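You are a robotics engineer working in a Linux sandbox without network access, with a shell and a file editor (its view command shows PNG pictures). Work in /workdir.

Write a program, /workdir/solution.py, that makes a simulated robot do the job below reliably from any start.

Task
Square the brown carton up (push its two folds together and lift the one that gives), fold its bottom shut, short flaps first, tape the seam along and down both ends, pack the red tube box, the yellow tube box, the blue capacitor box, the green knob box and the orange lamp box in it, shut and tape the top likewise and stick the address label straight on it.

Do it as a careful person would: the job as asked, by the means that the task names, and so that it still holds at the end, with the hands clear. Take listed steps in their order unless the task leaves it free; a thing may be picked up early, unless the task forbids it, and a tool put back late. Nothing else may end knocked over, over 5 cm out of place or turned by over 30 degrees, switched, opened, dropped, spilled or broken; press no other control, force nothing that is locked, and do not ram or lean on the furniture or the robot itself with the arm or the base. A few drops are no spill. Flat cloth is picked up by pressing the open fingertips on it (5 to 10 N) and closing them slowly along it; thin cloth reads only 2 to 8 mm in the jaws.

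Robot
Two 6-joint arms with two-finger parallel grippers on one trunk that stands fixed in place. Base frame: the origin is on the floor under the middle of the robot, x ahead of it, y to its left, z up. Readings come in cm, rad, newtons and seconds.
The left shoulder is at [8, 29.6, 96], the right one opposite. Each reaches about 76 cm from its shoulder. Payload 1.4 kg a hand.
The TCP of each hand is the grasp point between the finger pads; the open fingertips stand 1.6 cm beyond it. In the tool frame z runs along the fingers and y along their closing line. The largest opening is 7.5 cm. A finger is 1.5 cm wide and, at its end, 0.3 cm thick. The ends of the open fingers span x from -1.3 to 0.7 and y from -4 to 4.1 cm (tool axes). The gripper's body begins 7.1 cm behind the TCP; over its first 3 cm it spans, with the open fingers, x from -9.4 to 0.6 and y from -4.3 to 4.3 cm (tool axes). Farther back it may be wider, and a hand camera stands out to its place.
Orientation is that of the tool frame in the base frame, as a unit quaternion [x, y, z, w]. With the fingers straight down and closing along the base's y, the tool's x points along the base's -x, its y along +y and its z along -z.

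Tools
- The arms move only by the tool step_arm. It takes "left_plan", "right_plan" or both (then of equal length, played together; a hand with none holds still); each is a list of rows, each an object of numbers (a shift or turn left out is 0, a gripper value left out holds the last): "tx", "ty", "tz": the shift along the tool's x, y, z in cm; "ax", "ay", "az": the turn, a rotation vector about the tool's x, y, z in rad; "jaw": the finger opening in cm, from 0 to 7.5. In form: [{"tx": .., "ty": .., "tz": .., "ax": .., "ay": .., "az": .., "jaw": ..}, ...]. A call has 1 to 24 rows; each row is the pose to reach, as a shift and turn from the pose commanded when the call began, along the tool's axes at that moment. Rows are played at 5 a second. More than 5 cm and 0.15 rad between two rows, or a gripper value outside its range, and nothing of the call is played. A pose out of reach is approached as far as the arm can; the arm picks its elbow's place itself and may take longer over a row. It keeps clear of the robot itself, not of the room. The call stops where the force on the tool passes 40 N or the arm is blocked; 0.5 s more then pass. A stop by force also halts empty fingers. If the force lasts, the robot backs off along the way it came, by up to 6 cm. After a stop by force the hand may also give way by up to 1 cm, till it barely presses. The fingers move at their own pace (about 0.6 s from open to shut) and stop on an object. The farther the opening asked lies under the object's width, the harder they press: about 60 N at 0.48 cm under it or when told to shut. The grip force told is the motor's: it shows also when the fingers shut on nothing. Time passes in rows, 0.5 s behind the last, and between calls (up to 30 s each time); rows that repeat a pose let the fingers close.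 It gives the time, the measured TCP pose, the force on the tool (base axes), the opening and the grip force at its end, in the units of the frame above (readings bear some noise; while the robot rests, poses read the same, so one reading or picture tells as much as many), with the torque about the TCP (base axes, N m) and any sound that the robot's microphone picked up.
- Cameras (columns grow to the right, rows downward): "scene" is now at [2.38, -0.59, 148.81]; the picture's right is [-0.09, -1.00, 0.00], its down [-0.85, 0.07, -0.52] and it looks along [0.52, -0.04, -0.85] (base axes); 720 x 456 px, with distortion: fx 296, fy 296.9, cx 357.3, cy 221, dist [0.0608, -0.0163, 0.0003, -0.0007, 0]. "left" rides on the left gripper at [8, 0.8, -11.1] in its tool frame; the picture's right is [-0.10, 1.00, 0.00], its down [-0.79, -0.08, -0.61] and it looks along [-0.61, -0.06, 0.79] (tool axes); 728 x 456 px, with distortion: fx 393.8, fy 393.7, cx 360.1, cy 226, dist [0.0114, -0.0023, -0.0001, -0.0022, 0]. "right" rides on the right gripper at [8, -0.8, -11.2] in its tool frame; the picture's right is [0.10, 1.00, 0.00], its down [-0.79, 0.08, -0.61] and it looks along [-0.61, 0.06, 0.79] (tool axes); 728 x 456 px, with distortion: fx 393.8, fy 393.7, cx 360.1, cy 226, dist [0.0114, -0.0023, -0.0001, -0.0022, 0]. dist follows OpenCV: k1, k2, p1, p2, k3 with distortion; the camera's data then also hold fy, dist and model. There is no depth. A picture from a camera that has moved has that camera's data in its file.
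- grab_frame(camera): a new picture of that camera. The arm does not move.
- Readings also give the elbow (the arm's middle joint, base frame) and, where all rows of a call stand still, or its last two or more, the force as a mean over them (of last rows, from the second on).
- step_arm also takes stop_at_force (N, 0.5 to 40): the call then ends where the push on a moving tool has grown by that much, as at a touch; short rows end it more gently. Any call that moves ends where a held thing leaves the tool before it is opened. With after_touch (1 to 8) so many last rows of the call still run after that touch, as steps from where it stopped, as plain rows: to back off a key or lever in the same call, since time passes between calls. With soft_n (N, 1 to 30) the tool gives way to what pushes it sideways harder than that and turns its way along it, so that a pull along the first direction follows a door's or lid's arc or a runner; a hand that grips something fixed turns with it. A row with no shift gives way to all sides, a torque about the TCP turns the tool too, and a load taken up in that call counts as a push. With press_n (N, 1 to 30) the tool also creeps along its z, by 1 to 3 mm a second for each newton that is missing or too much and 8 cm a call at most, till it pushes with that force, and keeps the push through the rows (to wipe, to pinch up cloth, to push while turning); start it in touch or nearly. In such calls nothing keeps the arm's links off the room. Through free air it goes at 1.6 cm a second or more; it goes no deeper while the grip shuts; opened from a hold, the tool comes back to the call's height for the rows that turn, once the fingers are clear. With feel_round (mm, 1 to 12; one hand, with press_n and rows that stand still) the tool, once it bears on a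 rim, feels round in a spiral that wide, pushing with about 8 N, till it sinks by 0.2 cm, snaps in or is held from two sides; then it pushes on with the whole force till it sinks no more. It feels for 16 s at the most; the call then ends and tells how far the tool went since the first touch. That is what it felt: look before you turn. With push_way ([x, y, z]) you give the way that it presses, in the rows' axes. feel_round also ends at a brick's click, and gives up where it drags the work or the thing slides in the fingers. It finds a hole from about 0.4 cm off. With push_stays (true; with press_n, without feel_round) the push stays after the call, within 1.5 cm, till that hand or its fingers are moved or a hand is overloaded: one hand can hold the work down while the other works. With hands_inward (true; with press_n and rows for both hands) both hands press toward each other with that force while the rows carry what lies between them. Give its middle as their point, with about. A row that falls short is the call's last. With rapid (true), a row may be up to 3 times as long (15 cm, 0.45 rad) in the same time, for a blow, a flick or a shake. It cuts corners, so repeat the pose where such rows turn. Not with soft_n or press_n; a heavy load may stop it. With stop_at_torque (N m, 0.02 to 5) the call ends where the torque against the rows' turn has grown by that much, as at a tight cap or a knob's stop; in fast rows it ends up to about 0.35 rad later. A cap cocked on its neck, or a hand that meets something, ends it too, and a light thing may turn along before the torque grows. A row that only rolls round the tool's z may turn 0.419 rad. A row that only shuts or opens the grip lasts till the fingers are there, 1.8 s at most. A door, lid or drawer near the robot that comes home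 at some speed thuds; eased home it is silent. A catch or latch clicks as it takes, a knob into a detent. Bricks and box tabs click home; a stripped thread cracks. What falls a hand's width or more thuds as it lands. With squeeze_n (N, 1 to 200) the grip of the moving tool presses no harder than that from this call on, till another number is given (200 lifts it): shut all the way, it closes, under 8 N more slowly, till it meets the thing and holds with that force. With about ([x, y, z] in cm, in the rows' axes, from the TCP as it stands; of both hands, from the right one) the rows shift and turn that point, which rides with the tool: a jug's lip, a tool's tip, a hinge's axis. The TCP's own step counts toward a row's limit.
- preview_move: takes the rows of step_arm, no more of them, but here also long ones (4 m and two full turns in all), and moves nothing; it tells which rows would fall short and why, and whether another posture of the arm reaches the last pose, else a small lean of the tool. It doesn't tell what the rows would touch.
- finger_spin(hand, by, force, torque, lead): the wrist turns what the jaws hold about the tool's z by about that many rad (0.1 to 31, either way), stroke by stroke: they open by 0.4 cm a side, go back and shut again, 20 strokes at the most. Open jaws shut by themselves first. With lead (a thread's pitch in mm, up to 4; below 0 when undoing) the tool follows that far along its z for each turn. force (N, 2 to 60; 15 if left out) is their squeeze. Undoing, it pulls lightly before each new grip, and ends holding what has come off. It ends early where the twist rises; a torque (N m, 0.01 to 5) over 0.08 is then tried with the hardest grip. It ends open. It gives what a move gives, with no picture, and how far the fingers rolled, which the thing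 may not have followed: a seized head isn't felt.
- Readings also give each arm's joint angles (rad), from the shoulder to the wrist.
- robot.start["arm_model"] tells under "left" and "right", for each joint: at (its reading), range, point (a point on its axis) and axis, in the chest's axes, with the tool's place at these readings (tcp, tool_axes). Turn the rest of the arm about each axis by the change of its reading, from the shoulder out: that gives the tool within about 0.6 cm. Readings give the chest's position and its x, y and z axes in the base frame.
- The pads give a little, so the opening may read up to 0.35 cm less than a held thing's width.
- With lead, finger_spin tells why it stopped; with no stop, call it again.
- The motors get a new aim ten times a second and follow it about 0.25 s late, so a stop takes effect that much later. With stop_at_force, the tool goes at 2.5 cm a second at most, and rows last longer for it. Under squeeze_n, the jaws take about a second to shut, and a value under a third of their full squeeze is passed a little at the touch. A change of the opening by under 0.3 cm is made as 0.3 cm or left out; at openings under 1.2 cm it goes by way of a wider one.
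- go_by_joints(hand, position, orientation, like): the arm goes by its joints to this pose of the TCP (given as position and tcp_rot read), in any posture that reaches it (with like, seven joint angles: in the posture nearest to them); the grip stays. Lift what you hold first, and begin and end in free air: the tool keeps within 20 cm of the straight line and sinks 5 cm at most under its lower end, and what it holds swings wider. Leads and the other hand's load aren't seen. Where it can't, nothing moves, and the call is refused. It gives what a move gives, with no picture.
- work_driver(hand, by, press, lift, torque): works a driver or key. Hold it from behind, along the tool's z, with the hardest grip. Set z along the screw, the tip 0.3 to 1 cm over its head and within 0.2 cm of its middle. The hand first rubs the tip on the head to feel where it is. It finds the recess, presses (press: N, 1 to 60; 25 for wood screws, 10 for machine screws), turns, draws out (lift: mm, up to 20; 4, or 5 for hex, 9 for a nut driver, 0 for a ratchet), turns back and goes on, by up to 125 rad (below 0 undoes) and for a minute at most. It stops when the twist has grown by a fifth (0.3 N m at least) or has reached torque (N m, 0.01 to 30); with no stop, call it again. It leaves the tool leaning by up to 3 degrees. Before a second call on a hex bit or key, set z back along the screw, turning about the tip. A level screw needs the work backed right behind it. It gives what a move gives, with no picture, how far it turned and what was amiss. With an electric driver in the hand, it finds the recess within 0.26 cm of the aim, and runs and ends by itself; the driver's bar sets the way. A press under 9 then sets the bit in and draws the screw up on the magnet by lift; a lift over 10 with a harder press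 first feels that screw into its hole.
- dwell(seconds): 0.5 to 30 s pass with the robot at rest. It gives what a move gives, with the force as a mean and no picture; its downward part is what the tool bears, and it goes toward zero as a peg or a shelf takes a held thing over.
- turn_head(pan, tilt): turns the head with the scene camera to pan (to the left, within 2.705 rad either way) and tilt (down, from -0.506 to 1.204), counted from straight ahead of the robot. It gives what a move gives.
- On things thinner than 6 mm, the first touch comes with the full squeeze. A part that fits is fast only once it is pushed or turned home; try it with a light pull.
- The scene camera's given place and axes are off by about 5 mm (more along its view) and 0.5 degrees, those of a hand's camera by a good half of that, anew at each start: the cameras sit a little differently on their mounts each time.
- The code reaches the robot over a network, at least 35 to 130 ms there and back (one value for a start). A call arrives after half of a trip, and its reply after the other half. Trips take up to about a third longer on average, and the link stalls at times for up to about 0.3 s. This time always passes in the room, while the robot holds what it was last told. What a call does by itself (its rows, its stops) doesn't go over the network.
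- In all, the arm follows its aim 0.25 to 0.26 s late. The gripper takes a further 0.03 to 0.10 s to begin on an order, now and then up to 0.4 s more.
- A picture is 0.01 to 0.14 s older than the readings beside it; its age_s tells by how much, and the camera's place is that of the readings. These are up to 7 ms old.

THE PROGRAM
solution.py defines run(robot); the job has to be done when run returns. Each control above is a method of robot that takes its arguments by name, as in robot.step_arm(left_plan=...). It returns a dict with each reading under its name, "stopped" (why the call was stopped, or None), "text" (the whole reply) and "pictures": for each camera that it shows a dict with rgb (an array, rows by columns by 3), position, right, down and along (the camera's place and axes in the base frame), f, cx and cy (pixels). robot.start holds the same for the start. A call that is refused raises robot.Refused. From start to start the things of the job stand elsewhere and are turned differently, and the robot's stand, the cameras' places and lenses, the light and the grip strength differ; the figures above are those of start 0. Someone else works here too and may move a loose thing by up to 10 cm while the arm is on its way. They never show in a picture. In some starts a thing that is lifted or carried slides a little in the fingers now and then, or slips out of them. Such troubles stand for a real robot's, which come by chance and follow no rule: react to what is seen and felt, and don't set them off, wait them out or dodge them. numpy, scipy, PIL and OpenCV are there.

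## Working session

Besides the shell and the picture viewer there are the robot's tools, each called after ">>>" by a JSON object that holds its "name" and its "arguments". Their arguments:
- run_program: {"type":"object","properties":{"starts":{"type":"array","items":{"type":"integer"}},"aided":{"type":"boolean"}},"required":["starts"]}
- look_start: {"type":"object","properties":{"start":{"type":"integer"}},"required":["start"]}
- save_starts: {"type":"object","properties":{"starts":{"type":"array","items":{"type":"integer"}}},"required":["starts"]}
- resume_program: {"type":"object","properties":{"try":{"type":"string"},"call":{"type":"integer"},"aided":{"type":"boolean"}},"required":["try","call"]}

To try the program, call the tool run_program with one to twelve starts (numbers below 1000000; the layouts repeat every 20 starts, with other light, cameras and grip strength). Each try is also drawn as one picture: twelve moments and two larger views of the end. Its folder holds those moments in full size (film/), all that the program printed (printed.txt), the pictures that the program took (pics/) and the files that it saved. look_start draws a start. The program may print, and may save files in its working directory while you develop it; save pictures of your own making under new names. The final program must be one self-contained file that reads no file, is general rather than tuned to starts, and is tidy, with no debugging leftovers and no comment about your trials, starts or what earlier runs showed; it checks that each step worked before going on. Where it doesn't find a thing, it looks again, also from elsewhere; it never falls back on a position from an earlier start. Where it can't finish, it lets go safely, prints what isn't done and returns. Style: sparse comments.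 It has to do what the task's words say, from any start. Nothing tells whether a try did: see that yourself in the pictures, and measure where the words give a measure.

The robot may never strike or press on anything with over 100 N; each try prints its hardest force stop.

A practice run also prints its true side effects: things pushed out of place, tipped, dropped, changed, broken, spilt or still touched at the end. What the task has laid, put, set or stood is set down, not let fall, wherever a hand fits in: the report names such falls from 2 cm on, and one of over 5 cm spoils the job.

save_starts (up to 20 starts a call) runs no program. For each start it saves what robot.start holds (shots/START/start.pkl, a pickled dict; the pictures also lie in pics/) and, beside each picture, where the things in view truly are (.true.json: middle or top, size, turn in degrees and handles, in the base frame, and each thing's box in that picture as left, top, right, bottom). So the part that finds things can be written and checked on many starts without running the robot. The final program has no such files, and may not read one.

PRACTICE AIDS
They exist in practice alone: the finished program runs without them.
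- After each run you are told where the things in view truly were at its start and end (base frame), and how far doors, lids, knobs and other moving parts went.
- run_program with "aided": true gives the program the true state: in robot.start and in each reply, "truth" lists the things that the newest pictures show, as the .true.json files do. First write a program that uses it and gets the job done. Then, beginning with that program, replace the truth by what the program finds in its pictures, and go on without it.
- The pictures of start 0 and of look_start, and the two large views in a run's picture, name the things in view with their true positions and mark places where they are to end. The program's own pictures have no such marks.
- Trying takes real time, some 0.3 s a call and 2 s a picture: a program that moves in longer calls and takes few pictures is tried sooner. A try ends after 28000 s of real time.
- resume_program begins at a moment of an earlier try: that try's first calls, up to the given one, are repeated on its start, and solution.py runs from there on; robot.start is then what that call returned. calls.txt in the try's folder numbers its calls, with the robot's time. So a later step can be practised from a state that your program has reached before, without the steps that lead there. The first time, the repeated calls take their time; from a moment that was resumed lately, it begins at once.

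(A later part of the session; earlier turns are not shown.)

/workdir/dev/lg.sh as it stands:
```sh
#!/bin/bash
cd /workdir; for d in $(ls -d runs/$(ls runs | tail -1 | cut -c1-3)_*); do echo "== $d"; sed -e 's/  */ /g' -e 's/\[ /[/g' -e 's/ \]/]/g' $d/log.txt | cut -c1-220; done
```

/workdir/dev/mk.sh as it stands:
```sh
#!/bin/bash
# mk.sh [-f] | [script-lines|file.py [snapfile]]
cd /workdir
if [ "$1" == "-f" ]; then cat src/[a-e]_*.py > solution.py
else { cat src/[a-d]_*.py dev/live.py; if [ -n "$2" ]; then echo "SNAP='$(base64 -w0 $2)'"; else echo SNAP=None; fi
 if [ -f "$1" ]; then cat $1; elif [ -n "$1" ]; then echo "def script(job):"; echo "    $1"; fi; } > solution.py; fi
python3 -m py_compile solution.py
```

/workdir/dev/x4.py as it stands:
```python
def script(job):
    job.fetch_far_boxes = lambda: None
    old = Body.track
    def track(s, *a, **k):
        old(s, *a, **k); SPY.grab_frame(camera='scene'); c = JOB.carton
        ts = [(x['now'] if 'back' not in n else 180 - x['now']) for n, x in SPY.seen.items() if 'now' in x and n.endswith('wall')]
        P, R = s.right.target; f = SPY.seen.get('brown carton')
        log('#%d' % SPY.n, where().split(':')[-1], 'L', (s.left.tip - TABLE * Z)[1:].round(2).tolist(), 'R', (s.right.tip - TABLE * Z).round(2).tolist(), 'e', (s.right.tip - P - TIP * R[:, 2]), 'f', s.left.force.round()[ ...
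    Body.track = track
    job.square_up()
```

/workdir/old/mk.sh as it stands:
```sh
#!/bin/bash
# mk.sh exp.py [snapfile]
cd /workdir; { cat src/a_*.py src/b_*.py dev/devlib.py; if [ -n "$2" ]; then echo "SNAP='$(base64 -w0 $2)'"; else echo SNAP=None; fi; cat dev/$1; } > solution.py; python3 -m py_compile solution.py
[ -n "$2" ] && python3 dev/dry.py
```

```bash
cd /workdir; sed -i 's/job.fetch_far_boxes = lambda: None/Job.fetch_far_boxes = lambda s: None/' dev/x4.py; dev/mk.sh dev/x4.py tmp/snap.pkl; sed -n 1,430p src/d_job.py
```

```text
# ---------------------------------------------------------------- the job

FLOOR = TABLE + 0.8
LANES = -2.4, 3
PACKING_TILTS, ALL_TILTS = (25, 15), (25, 15, 0, 35, 45, -10)
ROLLER, GUN_WEIGHT = vec(10.7, -6.1, 0), vec(-0.8, -1, 0)
GUN_BALLS = np.array([[0, 0, 0, 5.6], [6.7, -4.8, 0, 2.8], [10.2, -5.4, 0, 3]] + [[x, -2.8, 0, 1.8] for x in (-17.5, -14.5, -11.5)])
TAPING_GRIP = vec(-7.7, -2.8, -0.4), ry(-15) @ rz(180) @ DOWN
TURNING_GRIP = vec(-9.3, -2.8, -0.3), ry(-20) @ DOWN
LABEL_GRIP = tip(vec(-3.7, 0, 0), ry(-65) @ rz(-90) @ DOWN)
LABEL_PLACE = -3.8
BULK = {'gun': {'gun': cuboid([-18.8, 5], [-5, 5], [-2.9, 3.1]), 'roller': cuboid([4, 11.8], [-7.4, -2.5], [-2.9, 3.1])},
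        'label': {'label': cuboid([-5.7, 5.7], [-3.8, 3.8], [-0.3, 0.3]), 'feeder': cuboid([-2.7, 12.6], [-5.3, 5.3], [-7.5, 1.5])},
        'paper': {f'paper {k}': cuboid([-a, a], [-b, b], [0, 30]) for k, (a, b) in enumerate(((6.2, 2.6), (4.9, 4.9), (2.6, 6.2)))},
        **{name: {name: cuboid(*zip(-size / 2, size / 2))} for name, size in BOXES.items()}}


def standoff(pose):
    """Where a hand sees what it would take at this pose."""
    return compose(pose, (vec(3.5, 0, -9), np.eye(3)))


def approach(pose):
    return [standoff(pose), raised(pose, 3.5), pose]


class Job:
    def __init__(self, body, sight):
        self.body, self.sight = body, sight
        self.left, self.right = self.arms = body.arms
        self.room, self.poses = body.room, sight.poses
        self.unpacked, self.intrusions = list(BOXES), {}
        self.piles = {arm: [0, 0] for arm in self.arms}
        self.carton = self.bench = self.edges = self.gun_home = self.gun_spot = self.roller = None

    # ---- getting about

    def rate(self, arm, way, without=()):
        """How well a list of poses is within reach and clear of the room: 1.2 at best, bad below 0."""
        solved = [arm.solve(*pose) for pose in way]
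        reach = np.degrees(min(room for _, room in solved)) / 8
        return reach - 100 if reach < 0.3 else min(1.2, reach, *map(self.body.gauge(arm, without), [q for q, _ in solved]))

    def best(self, arm, options, way, without=()):
        """The option whose way rates best, the earlier of equals."""
        most, choice = -np.inf, None
        for k, option in enumerate(options):
            if most < 1.2 - 0.005 * k and (rating := self.rate(arm, way(option), without) - 0.005 * k) > most:
                most, choice = rating, option
        return choice

    def rest(self, *arms):
        for arm in arms or self.arms:
            if not arm.busy:
                self.body.travel(arm, HOME)

    def recover(self):
        """Lifts the hands, sets down what they carry and takes them out of the way; a hand on the seam stays."""
        for arm in self.arms:
            if arm.width < 0.8:
                self.drop_cargo(arm)
            if arm.busy:
                self.hold()
            elif np.abs(arm.goal - HOME).max() > 0.2:
                self.body.shift(arm, 8 * unit(2 * Z - arm.target[1][:, 2]))
        for arm in self.arms:
            if arm.cargo:
                self.lay_gun(self.gun_spot) if arm.cargo[0] == 'gun' else self.set_down(arm, [self.stage()])
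        self.rest()

    def give_up(self):
        self.left.busy = False
        for _ in range(2):
            try:
                return self.recover()
            except (Failed, self.body.robot.Refused) as trouble:
                print(f'Cannot clear the hands: {trouble}')

    def drop_cargo(self, arm):
        arm.cargo, arm.weight, arm.held = None, None, arm.held[:0]

    def attempt(self, action, *args, tries=3):
        for _ in range(tries - 1):
            try:
                return action(*args)
            except Failed as trouble:
                print(f'Trying again: {trouble}')
                self.recover()
        return action(*args)

    # ---- knowing the room

    def note(self, name, pose=None):
        """Keeps a thing's pose, also as an obstacle."""
        pose = self.poses[name] = pose or self.poses[name]
        if name == 'label':
            pose = self.poses[name] = pose[0], rz(wrap(heading(pose[1]), 180))
        self.room.update({part: around(pose, corners) for part, corners in BULK[name].items()})
        return pose

    def place(self, carton):
        self.carton, self.room['carton'] = carton, carton.block
        self.poses['carton'], self.sight.shapes['carton'] = carton.base, carton.shape

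    def survey(self):
        body, room = self.body, self.room
        unknown = {'far': block(98, 0, 0, 50, 80, 31), 'low': block(50, 0, 0, 50, 80, 12), 'wall': block(0, 94, 0, 100, 50, 90)}
        room.update(unknown)
        body.note(body.robot.turn_head(pan=0, tilt=0.98))
        self.rest()
        views = self.sight.calibrate()
        for name in THINGS:
            if not (self.sight.spot(name, views) or self.sight.spot(name, self.sight.sweep())):
                raise Failed(f'the {name} is nowhere to be seen')
        del room['far'], room['low']
        x, y, _ = self.poses['table'][0]
        self.edges = x - TABLE_HALF[0], y + TABLE_HALF[1], y - TABLE_HALF[1]
        room['wall'] = block(0, self.edges[1] + 50, 0, 100, 50, 90)
        room['card'] = *compose(self.poses['card'], (vec(7.7, 0, 13.3), ry(30))), vec(0.8, 21.4, 15.4)
        for name in ('gun', 'paper', 'label', *BOXES):
            self.note(name)
        self.place(self.sight.flat_carton(views))
        spots = [(x, y) for x in np.arange(41, 34, -1.0) for y in np.arange(0, -6, -1.0) if x > self.edges[0] + 10]
        self.bench = max(spots, key=lambda s: min(self.leeway(block(*s, 0, 14, 12.6)), 1.5) + 0.05 * (s[0] + s[1]))

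    @property
    def aslant(self):
        """The carton's place and yaw at which the wrists can do the long flaps and the label."""
        return max(self.bench[0] - 1.5, 37), min(self.bench[1], -3), 19

    def leeway(self, zone):
        """Distance of a zone from the things that have to stay where they are."""
        P, R, _ = self.room['card']
        card = P - 10 * R[:, 2], R, vec(0.8, 21.4, 5.4)
        return min(apart(zone, other) for other in (card, self.room['label'], self.room['feeder'], self.room['paper 1']))

    def search(self, name):
        self.rest()
        if not self.sight.spot(name, self.sight.sweep()):
            raise Failed(f'the {name} is nowhere to be seen')
        return self.note(name)

    def look(self):
        """Measures the carton, with the hands out of the way."""
        self.rest()
        view = self.sight.shoot()
        guesses, fits = [self.carton], []
        if self.carton.stance == 'flat' and self.carton.angle > 2:
            guesses = [replace(self.carton, angle=angle) for angle in range(3, 106, 4)]
        for reach, swing in ((5, 20), (14, 60), (26, 30)):
            fits += [self.sight.carton(view, guess, reach, swing) for guess in guesses]
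            carton, score = max(fits, key=lambda fit: fit[1])
            if score > 0.5:
                break
        if score < 0.42:
            raise Failed(f'the carton is not {self.carton.stance} as it should be')
        self.place(carton)
        self.catch_up(view)
        return view

    def catch_up(self, view):
        """Notes the boxes that someone has moved."""
        for name in (name for name in self.unpacked if name in self.room):
            pose, score = self.sight.measure(name, view, 12)
            if score > 0.6 and np.linalg.norm(pose[0] - self.poses[name][0]) > 1.5:
                self.note(name, pose)

    def shows(self, view, carton):
        """Whether a view shows this state of the carton rather than the one last noted."""
        found, score = self.sight.carton(view, carton)
        if not carton.flaps:
            return view.taped(found, range(-8, 9, 2)).mean() > 0.5
        return score > self.sight.carton(view, self.carton)[1]

    def reach_for(self, arm, name, grips, opening):
        """Looks at a thing from close by and brings the open hand round it; gives the grip taken."""
        body, without = self.body, ['table', *BULK[name]]
        for _ in range(5):
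            before = self.poses[name]
            grip = self.best(arm, grips, lambda g: approach(compose(before, g)), without)
            body.travel(arm, standoff(compose(before, grip)), jaw=7)
            if not self.sight.spot(name, [self.sight.shoot(arm)], 12):
                self.search(name)
                continue
            P, R = self.poses[name]
            pose = self.note(name, (P, before[1] @ rz(wrap(heading(R) - heading(before[1]), 360 if name == 'gun' else 180))))
            if np.linalg.norm(P - before[0]) < 2 and pose[1][:, 0] @ before[1][:, 0] > 0.98:
                break
        else:
            raise Failed(f'the {name} is not where it seemed to be')
        pose = compose(pose, grip)
        body.move(arm, (pose[0] - 4 * X @ self.poses[name][1].T, pose[1]) if name == 'label' else raised(pose, 3.5),
                  speed=1.5, jaws={arm: opening})
        body.settle(arm)
        body.move(arm, pose, speed=0.8)
        return grip

    def stroke(self, ways, force):
        """Sets closed fingertips down on something and draws it along lists of poses."""
        body = self.body
        for arm, way in ways.items():
            body.travel(arm, raised(way[0], 4), jaw=0)
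        body.glide({arm: raised(way[0], 1.5) for arm, way in ways.items()}, speed=1)
        body.settle(*ways)
        body.glide({arm: way[0] for arm, way in ways.items()}, speed=0.6)
        body.press({arm: -force * Z for arm in ways})
        rows = [[(b, force * (0.5 * unit(b[0] - a[0] + 1e-6) - Z)) for a, b in zip(way, way[1:])] for way in ways.values()]
        body.track([dict(zip(ways, row)) for row in zip(*rows)])
        body.press({arm: 0 * Z for arm in ways}, 4)
        body.glide({arm: raised(way[-1], 5) for arm, way in ways.items()})

    # ---- squaring up

    def flat_way(self, goal):
        """The flat carton's way to a goal: it turns about its middle before, while or after it shifts."""
        start, middle = self.carton, sum(FOLDS) / 2 * Y
        ends = [placed(carton.base, middle) for carton in (start, goal)]
        n = 4 + int(np.linalg.norm(ends[1] - ends[0]) + abs(goal.yaw - start.yaw) / 3)
        ways = []
        for shifting, turning in (((0, 1), (0, 1)), ((0, 0.35), (0.25, 1)), ((0.5, 1), (0, 0.5))):
            ways.append([])
            for share in np.linspace(0, 1, n):
                yaw = np.interp(share, turning, (start.yaw, goal.yaw))
                x, y, _ = ends[0] + (ends[1] - ends[0]) * np.interp(share, shifting, (0, 1)) - rz(yaw) @ middle
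                ways[-1].append(Carton('flat', x, y, yaw))
        return max(ways, key=lambda way: sum(min(self.leeway(carton.block), 1.5) for carton in way))

    def lay_out(self):
        """Clears the bench and draws the flat carton onto it."""
        x, y = min(self.bench[0], 38), self.bench[1]
        while x > 32.5 and self.leeway(block(x, y + 4, 0, 13.6, 16.3)) < 0.7:
            x -= 0.5
        goal = replace(self.carton, x=x, y=y, yaw=0)
        for _ in range(4):
            way = self.flat_way(goal)
            self.make_room([carton.block for carton in way[len(way) // 4::3] + [goal]] + [block(x, y - 31, 0, 7, 9)])
            self.look()
            if self.carton.near(goal, *((1.5, 3) if self.carton.angle < 5 else (4, 10))):
                return self.fetch_far_boxes()
            way = self.flat_way(goal)

            def poses(arm, point):
                points = [placed(carton.base, vec(*point, 1.1)) for carton in way]
                return [tip(P, rz(np.degrees(np.arctan2(*(P - arm.base)[1::-1]))) @ ry(-6) @ DOWN) for P in points]
            ways = {}
            for arm in self.arms:
                points = [(a, sum(FOLDS) / 2 - arm.sign * b) for b in (17, 14, 11, 8, 5) for a in (0, -10, 10)]
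                ways[arm] = poses(arm, self.best(arm, points, lambda point: poses(arm, point)[::2], ['carton', 'table']))
            self.stroke(ways, 8)
            self.place(goal)
            self.look()
        raise Failed('the flat carton does not slide')

    def push_folds(self, height, force):
        """Pushes the two folds together, lifts the right one and bends the corners past square, so that they stay."""
        body, left, right, c = self.body, self.left, self.right, self.carton
        (a, b), W, opening = FOLDS, rz(c.yaw), 2 * height - 0.6

        def stop(y, z, fy=0, fz=0):
            return compose(c.base, tip(vec(0, y, z), rx(-35) @ ry(-10) @ DOWN)), W @ vec(0, fy, fz)

        def corner(angle, fy=0, fz=0, dy=0, dz=0):
            """The upper finger at the right fold: first its edge, then its face, leaning over the corner."""
            tilt, lean, beyond = (np.interp(angle, [12, 45, 90, 135], v) for v in ([30, -8, -28, -33], [10, 15, 25, 33], [0, 1.5, 2.2, 2.2]))
            G = rx(tilt) @ ry(-lean) @ DOWN
            point = vec(0, a - FOLDS[0] + b + 17 + dy, level + dz) - 17 * rx(-angle) @ Y
            return compose(c.base, (point - G @ vec(0, opening / 2 + 0.3 + 0.2 * beyond, TIP - beyond), G)), W @ vec(0, fy, fz)

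        def both(angle, force, **shift):
            _, fy, fz = force * unit(24 * Y + 17 * rx(-angle) @ Y)
            return {left: stop(a, low, -0.8 * fy, -5), right: corner(angle, fy, fz, **shift)}

        def span():
            P, R = right.pose()
            return np.linalg.norm(left.tip - P - R @ vec(0, opening / 2, TIP))
        # The fold gives only to a push at the height of its crease: the lower fingertip on the table sets that.
        flat, level = c.angle < 6, height - 0.6
        angle = 2 if flat else c.angle
        body.travel(left, stop(a + 0.9, 4)[0], jaw=0)
        body.travel(right, corner(angle, dy=-0.7 if flat else -2, dz=3.8 * flat)[0], jaw=opening)
        body.jaws({right: opening})
        body.settle(left, right)
        body.track([{left: stop(a + 0.9, h + 0.2), right: corner(angle, dy=-0.7, dz=h * flat)} for h in steps(3.8, 0, 6)])
        body.press({left: -6 * Z, right: -2.5 * flat * Z}, 4)
        _, a, low = placed(inverse(c.base), left.tip) - 0.25 * Y
        gap = a - FOLDS[0] + 0.7
        body.track([{left: stop(a + 0.25, low, -4 * s, -6), right: corner(angle, 6 * s * flat, -2.5 * flat, dy=gap * (s - 1))} for s in steps(0, 1, 8)])
        a += 0.25
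        if flat:
            before = span()
            body.track([both(x, 8) for x in steps(2, 9, 5)] + [both(9, f) for f in steps(8, force, 6)]
                       + [both(x, np.interp(x, [14, 28], [force, 7])) for x in steps(9, 30, 14)])
            if span() > before - 0.6:
                body.track([both(x, 3) for x in steps(30, 3, 10)])
                body.glide({left: stop(a + 2, 3)[0], right: corner(2, dy=-2, dz=3)[0]}, speed=0.6)
                return print('Trying again: the fold does not give')
            angle = 30
        self.place(replace(c, angle=90))
        body.track([both(x, np.interp(x - angle, [0, 15], [7 if flat else 2, 6])) for x in steps(angle, 88, 3 + int(88 - angle) // 3)])
        body.press({left: W @ vec(0, -2, -4), right: W @ vec(0, 4, -10)})
        body.press({left: 0 * Z})
        body.move(left, stop(a + 4, 4)[0], speed=0.7)
        body.move(left, stop(a + 10, 16)[0])
        self.rest(left)
        body.track([{right: corner(x, np.interp(x, [88, 112], [4, 0]), -np.interp(x, [88, 112, 138], [10, 8, 6]))} for x in steps(88, 138, 22)])
        body.wait(10)
        body.track([{right: corner(x, 0, -np.interp(x, [85, 138], [0, 4]), dz=np.interp(x, [65, 90], [2, 0]))} for x in steps(138, 65, 24)])
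        body.shift(right, W @ vec(0, -3, 4), speed=0.8)

    def square_up(self):
        for height, force in ((0.95, 18), (1.1, 21), (0.85, 24), (1.2, 24), (1, 26)):
            self.attempt(self.lay_out)
            try:
                self.push_folds(height, force)
            except Failed as trouble:
                print(f'Trying again: {trouble}')
                self.recover()
            self.look()
            if self.carton.angle > 68:
                return self.place(replace(self.carton, stance='lying', flaps=4))
        raise Failed('the carton does not square up')

    # ---- moving the carton

    def flank(self, arm, cartons, depth):
        """How an open hand leans against its end of the carton."""
        options = [ry(pitch) @ rx(arm.sign * lean) @ rz(roll) @ DOWN for roll in (-90, 90) for lean in (45, 35) for pitch in (0, -8)]
        return self.best(arm, options, lambda R: [c.at(vec(0, -arm.sign * (LONG + 3), depth), R) for c in cartons], ['carton'])

    def slide(self, goal):
        """Takes the carton between both open hands and slides it."""
        body, start = self.body, self.carton
        depth = -7 if start.stance == 'inverted' else -2.5
        grips = {arm: self.flank(arm, (start, goal), depth) for arm in self.arms}

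        def hands(carton, gap, force=0, up=0):
            return {arm: carton.push(vec(0, -arm.sign * (LONG + 0.2 + gap), depth + up), R, arm.sign * force * Y)
                    for arm, R in grips.items()}
        for arm, (pose, _) in hands(start, 4, up=4).items():
            body.travel(arm, pose, jaw=6)
        n = 3 + int(np.linalg.norm(goal.middle - start.middle) + abs(goal.yaw - start.yaw) / 3)
        body.track([hands(start, g, up=max(0, 2 * g - 4)) for g in steps(4, 0, 8)] + [hands(start, 0, f) for f in steps(0, 8, 4)]
                   + [hands(start.toward(goal, s), 0, 8) for s in steps(0, 1, n)]
                   + [hands(goal, 0, f) for f in steps(8, 0, 4)] + [hands(goal, g, up=g) for g in steps(0, 4, 5)])
        self.place(goal)
        self.look()

    def bring(self, x, y, yaw, cm, degrees):
        goal = replace(self.carton, x=x, y=y, yaw=yaw)
        for share in (1, 1.5):
            if not self.carton.near(goal, cm, degrees):
                self.slide(self.carton.toward(goal, share))
        if not self.carton.near(goal, cm + 2, degrees + 5):
            raise Failed('the carton does not slide')

    def spin(self, by):
        """One clockwise stroke with a fingertip at each of two opposite corners."""
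        body, start = self.body, self.carton
        normal = wrap(start.yaw + 65, 90) - 65
        wall, half = (SHORT, LONG) if abs(wrap(normal - start.yaw, 180)) < 45 else (LONG, SHORT)
        by = min(by, normal + 118)
        drift = vec(self.aslant[0] + 1, self.bench[1]) - start.middle[:2]
        drift *= min(1, by / 25 / max(np.linalg.norm(drift), 0.1))
        goal = replace(start, x=start.x + drift[0], y=start.y + drift[1], yaw=start.yaw - by)

        def pose(arm, R, share, gap=0, up=0):
            frame = start.toward(goal, share).frame[0], rz(normal - by * share)
            return compose(frame, tip(vec(arm.sign * (wall + 0.7 + gap), -arm.sign * (half - 3.2), up - 2.5), R))
        options = {self.right: [rz(a) @ ry(-b) @ rz(c) @ DOWN for a, b, c in ((105, 45, 0), (105, 40, -30), (90, 30, -30))],
                   self.left: [rz(a) @ ry(-b) @ rz(c) @ DOWN for a, b, c in ((45, 45, 0), (60, 40, 0), (30, 50, -30), (45, 40, 30), (45, 30, 0), (45, 20, 0))]}
        grips = {arm: self.best(arm, Rs, lambda R: [pose(arm, R, s, 2.5 * (s in (0, 1))) for s in np.linspace(0, 1, 7)], ['carton'])
                 for arm, Rs in options.items()}

        def hands(*args):
            return {arm: (pose(arm, R, *args), None) for arm, R in grips.items()}
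        for arm, (P, _) in hands(0, 2.5, 5).items():
            body.travel(arm, P, jaw=0)
        body.track([hands(0, 2.5, z) for z in steps(5, 0, 4)] + [hands(0, g) for g in steps(2.5, 0, 4)]
                   + [hands(s) for s in steps(0, 1, 2 + int(by / 3.5))]
                   + [hands(1, g) for g in steps(0, 2, 3)] + [hands(1, 2, z) for z in steps(0, 5, 4)])
        self.place(goal)
        self.look()

    def turn_round(self, yaw):
        """Half a turn on the table; the carton's frame is then turned back, to about this yaw."""
        for _ in range(6):
            if self.carton.yaw + 180 < yaw + 12:
                return self.place(replace(self.carton, yaw=self.carton.yaw + 180))
            self.spin(self.carton.yaw + 183 - yaw)
        raise Failed('the carton does not turn')

    def tumble(self, stance, flaps, pitch, grip):
        """Lifts the carton between both hands at grip (ahead of, above its middle) and rolls it by pitch."""
        self.make_room()
        body, start, goal = self.body, self.carton, Carton(stance, *self.bench, 0, flaps)
        ends = (start.middle + rz(start.yaw) @ vec(grip[0], 0, grip[1]), goal.middle + ry(pitch) @ vec(grip[0], 0, grip[1]))
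        high = max(ends[0][2], ends[1][2]) + (4.5 if 'inverted' in (start.stance, stance) else 4)

        def hands(way, share, gap=0, force=0, z=None, weight=0):
            carton = start.toward(goal, way)
            W = rz(carton.yaw)
            point = carton.middle + W @ ry(pitch * share) @ vec(grip[0], 0, grip[1])
            point[2] = (ends[int(share)][2] if z is None else z) + max(0, 2 * gap - 3)
            return {arm: (tip(point - arm.sign * (LONG + 0.2 + gap) * W[:, 1],
                              W @ ry(middle + pitch * (share - 0.5)) @ rx(arm.sign * (78 - 2 * gap)) @ rz(-arm.sign * 90) @ DOWN),
                          arm.sign * force * W[:, 1] + weight * Z) for arm in self.arms}

        def carried(s):
            return hands(np.interp(s, [0.04, 0.3], [0, 1]), np.interp(s, [0.12, 0.88], [0, 1]), 0, 10, weight=1.3,
                         z=np.interp(s, [0, 0.28, 0.72, 1], [ends[0][2], high, high, ends[1][2] + 1]))
        reach = {}
        for middle in range(-42, -13, 4):
            reach[middle] = sum(min(arm.solve(*pose)[1] - 0.15, 0) for s in np.linspace(0, 1, 9) for arm, (pose, _) in carried(s).items())
        middle = max(reach, key=lambda m: reach[m] - 1e-4 * abs(m + 30))
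        for arm, (pose, _) in hands(0, 0, 3.5).items():
            body.travel(arm, pose, jaw=4)
        body.track([hands(0, 0, g) for g in steps(3.5, 0, 10)] + [hands(0, 0, 0, f) for f in steps(0, 10, 6)])
        floor = ends[1][2] - 0.3
        body.track([carried(s) for s in steps(0, 1, 38)] + [hands(1, 1, 0, 10, floor + u, u) for u in steps(1.3, 0, 5)])
        body.track([hands(1, 1, 0, f, floor) for f in steps(10, 0, 5)] + [hands(1, 1, g) for g in steps(0, 3.5, 7)])
        self.place(goal)
        if self.shows(self.look(), start):
            self.place(start)
            self.look()
            raise Failed('the carton has not turned over')

    def turn_bottom_up(self):
        self.attempt(self.tumble, 'inverted', 4, 90, (0, 0))
```

>>> {"name": "resume_program", "arguments": {"try": "068_start0", "call": 179, "aided": true}}

```text
start 0: the program ran to its end; ended at 462 s after 36 calls; force stops 0; side effects: none; picture: runs/073_start0/film.png
truly, at the start (base frame, cm): brown carton middle [46.7, -2.5, 74.2], turned -66.0 degrees; red tube box middle [38.9, 17.9, 76.0], turned -174.0 degrees; brown carton inside top [42.7, -4.2, 82.8], turned -66.0 degrees; yellow tube box middle [38.3, 37.1, 76.0], turned 0.0 degrees; blue capacitor box middle [66.4, 3.7, 75.5], turned -73.0 degrees; green knob box middle [52.2, 28.8, 75.6], turned -81.0 degrees; orange lamp box middle [32.9, -35.0, 75.5], turned -4.0 degrees; address label middle [66.3, 22.7, 81.5], turned -113.0 degrees; brown carton left wall middle [45.3, 0.8, 74.9], turned to 2.0 degrees (shut 90.0, open 0.0); brown carton left bottom flap middle [37.1, -2.9, 74.9], turned to 0.0 degrees (shut 90.0, open 0.0); brown carton left top flap middle [53.6, 4.4, 74.9], turned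 to 0.0 degrees (shut 90.0, open 0.0); red tape gun middle [53.4, -43.3, 76.9], turned 10.0 degrees; brown carton right bottom flap middle [46.7, -24.8, 74.5], turned to -0.0 degrees (shut 90.0, open 0.0); brown carton back bottom flap middle [45.0, -21.8, 75.2], turned to 0.0 degrees (shut 90.0, open 0.0); brown carton front bottom flap middle [38.1, -6.2, 74.2], turned to 0.0 degrees (shut 90.0, open 0.0); brown carton front top flap middle [55.3, 1.3, 74.2], turned to 0.0 degrees (shut 90.0, open 0.0)
truly, at the end (base frame, cm): brown carton middle [39.3, -3.6, 74.2], turned -92.0 degrees; red tube box middle [36.5, 41.6, 76.0], turned -92.0 degrees; yellow tube box middle [59.1, 41.7, 76.0], turned -91.0 degrees; blue capacitor box middle [66.4, 3.7, 75.5], turned -73.0 degrees; green knob box middle [57.7, 31.8, 75.6], turned -135.0 degrees; orange lamp box middle [34.0, -47.6, 75.5], turned -1.0 degrees; address label middle [66.3, 22.7, 81.5], turned -113.0 degrees; brown carton back wall middle [39.2, -7.0, 91.2], turned to 101.5 degrees (shut 90.0, open 0.0); brown carton back bottom flap middle [29.8, -6.7, 91.2], turned to 0.0 degrees (shut 90.0, open 0.0); brown carton back top flap middle [48.6, -7.2, 91.2], turned to 0.0 degrees (shut 90.0, open 0.0); brown carton right bottom flap middle [29.9, -17.3, 82.6], turned to -0.0 degrees (shut 90.0, open 0.0); brown carton right top flap middle [47.9, -17.7, 82.6], turned to -0.0 degrees (shut 90.0, open 0.0); brown carton left bottom flap middle [30.6, 7.1, 82.7], turned to 0.0 degrees (shut 90.0, open 0.0); brown carton left wall middle [39.6, 6.9, 82.7], turned to 78.5 degrees (shut 90.0, open 0.0)
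truly, parts that move: brown carton left wall turns from 90 (shut) to 0 (open) degrees: 2 at the start, 2 to 135 on the way, 78.5 at the end; brown carton left bottom flap turns from 90 (shut) to 0 (open) degrees: 0 at the start, 0 to 0 on the way, 0 at the end; brown carton left top flap turns from 90 (shut) to 0 (open) degrees: 0 at the start, 0 to 0 on the way, 0 at the end; brown carton right bottom flap turns from 90 (shut) to 0 (open) degrees: -0 at the start, -0 to -0 on the way, -0 at the end; brown carton back bottom flap turns from 90 (shut) to 0 (open) degrees: 0 at the start, 0 to 0 on the way, 0 at the end; brown carton front bottom flap turns from 90 (shut) to 0 (open) degrees: 0 at the start, 0 to 0 on the way, 0 at the end; brown carton front top flap turns from 90 (shut) to 0 (open) degrees: 0 at the start, 0 to 0 on the way, 0 at the end; brown carton back wall turns from 90 (shut) to 0 (open) degrees: 178 at the start, 45 to 178 on the way, 101.5 at the end
Done.
```

```bash
cd /workdir; dev/lg.sh
```

```text
== runs/073_start0
#179 t=390 square_up
#180 carton flat 2 [38.8 -0.3 -2.9] moved [0. 0.1 -0.1] 0.86 
#180 t=390 push_folds 1.0 18
#188 1085 L [12.35, 0.58] R [36.95, -30.31, 0.42] e [-0.3 0.2 -0.] f [1. 3.] [-0. 5.] w 1.30 th [2.0] None
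#190 1086 L [12.61, 0.12] R [36.94, -30.34, 0.4] e [-0.3 0.2 -0.1] f [1. 10.] [-1. 6.] w 1.30 th [2.0] None
#192 1089 L [12.58, 0.22] R [37.03, -29.04, 0.51] e [-0.3 -0. 0.] f [0. 7.] [-10. -1.] w 1.27 th [2.0] None
#195 1093 L [12.56, 0.2] R [38.19, -26.96, 8.37] e [0.6 -0.3 0.5] f [3. 5.] [-10. -1.] w 1.24 th [28.6] [39.0, 0.6, 74.2]
#197 1101 L [12.6, 0.22] R [38.88, -12.79, 17.8] e [-0.1 0.9 1.6] f [1. 5.] [-6. 10.] w 1.24 th [89.6] None
#199 1102 L [12.6, 0.22] R [38.83, -12.64, 17.72] e [-0.2 1.1 1.5] f [2. 5.] [-3. 18.] w 1.24 th [89.9] None
#201 1103 L [12.68, 0.24] R [38.83, -12.64, 17.72] e [-0.2 1.1 1.5] f [-0. 2.] [-3. 17.] w 1.24 th [89.9] None
#203 1104 L [16.42, 4.6] R [38.83, -12.64, 17.72] e [-0.2 1.1 1.5] f [-2. -4.] [-3. 18.] w 1.24 th [89.1] None
#205 1105 L [22.49, 16.58] R [38.83, -12.64, 17.72] e [-0.2 1.1 1.5] f [-1. -3.] [-3. 16.] w 1.24 th [89.1] None
#208 1107 L [30.42, 45.47] R [39.4, -3.05, 13.25] e [-0.6 -2.5 2.3] f [3. 4.] [-12. 11.] w 1.21 th [135.0] [39.5, -2.7, 74.2]
#211 1109 L [30.36, 45.29] R [39.02, -20.08, 17.36] e [0.6 -0.2 0.9] f [2. 4.] [4. 5.] w 1.30 th [78.8] [39.3, -3.6, 74.2]
#213 1110 L [30.4, 45.29] R [38.14, -22.71, 20.49] e [-0.1 0.2 -0.] f [1. 3.] [1. -3.] w 1.30 th [78.5] [39.3, -3.6, 74.2]
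#215 carton flat 79 [39.6 -3.6 -1.8] moved [0.8 -3.3 1.1] 0.83 err [0.3 -0. 0.2] z 74.2 tilt 0 bbf=0 btf=0 bw=102 lbf=0 lw=78 rbf=-0 rtf=-0
#215 carton flat 83 [39.4 -3.9 -2.] moved [0.6 -3.6 0.9] 0.68 err [0.1 -0.3 0.] z 74.2 tilt 0 bbf=0 btf=0 bw=102 lbf=0 lw=78 rbf=-0 rtf=-0
#215 PRINT Done.
END #215 t=462 real 94
```

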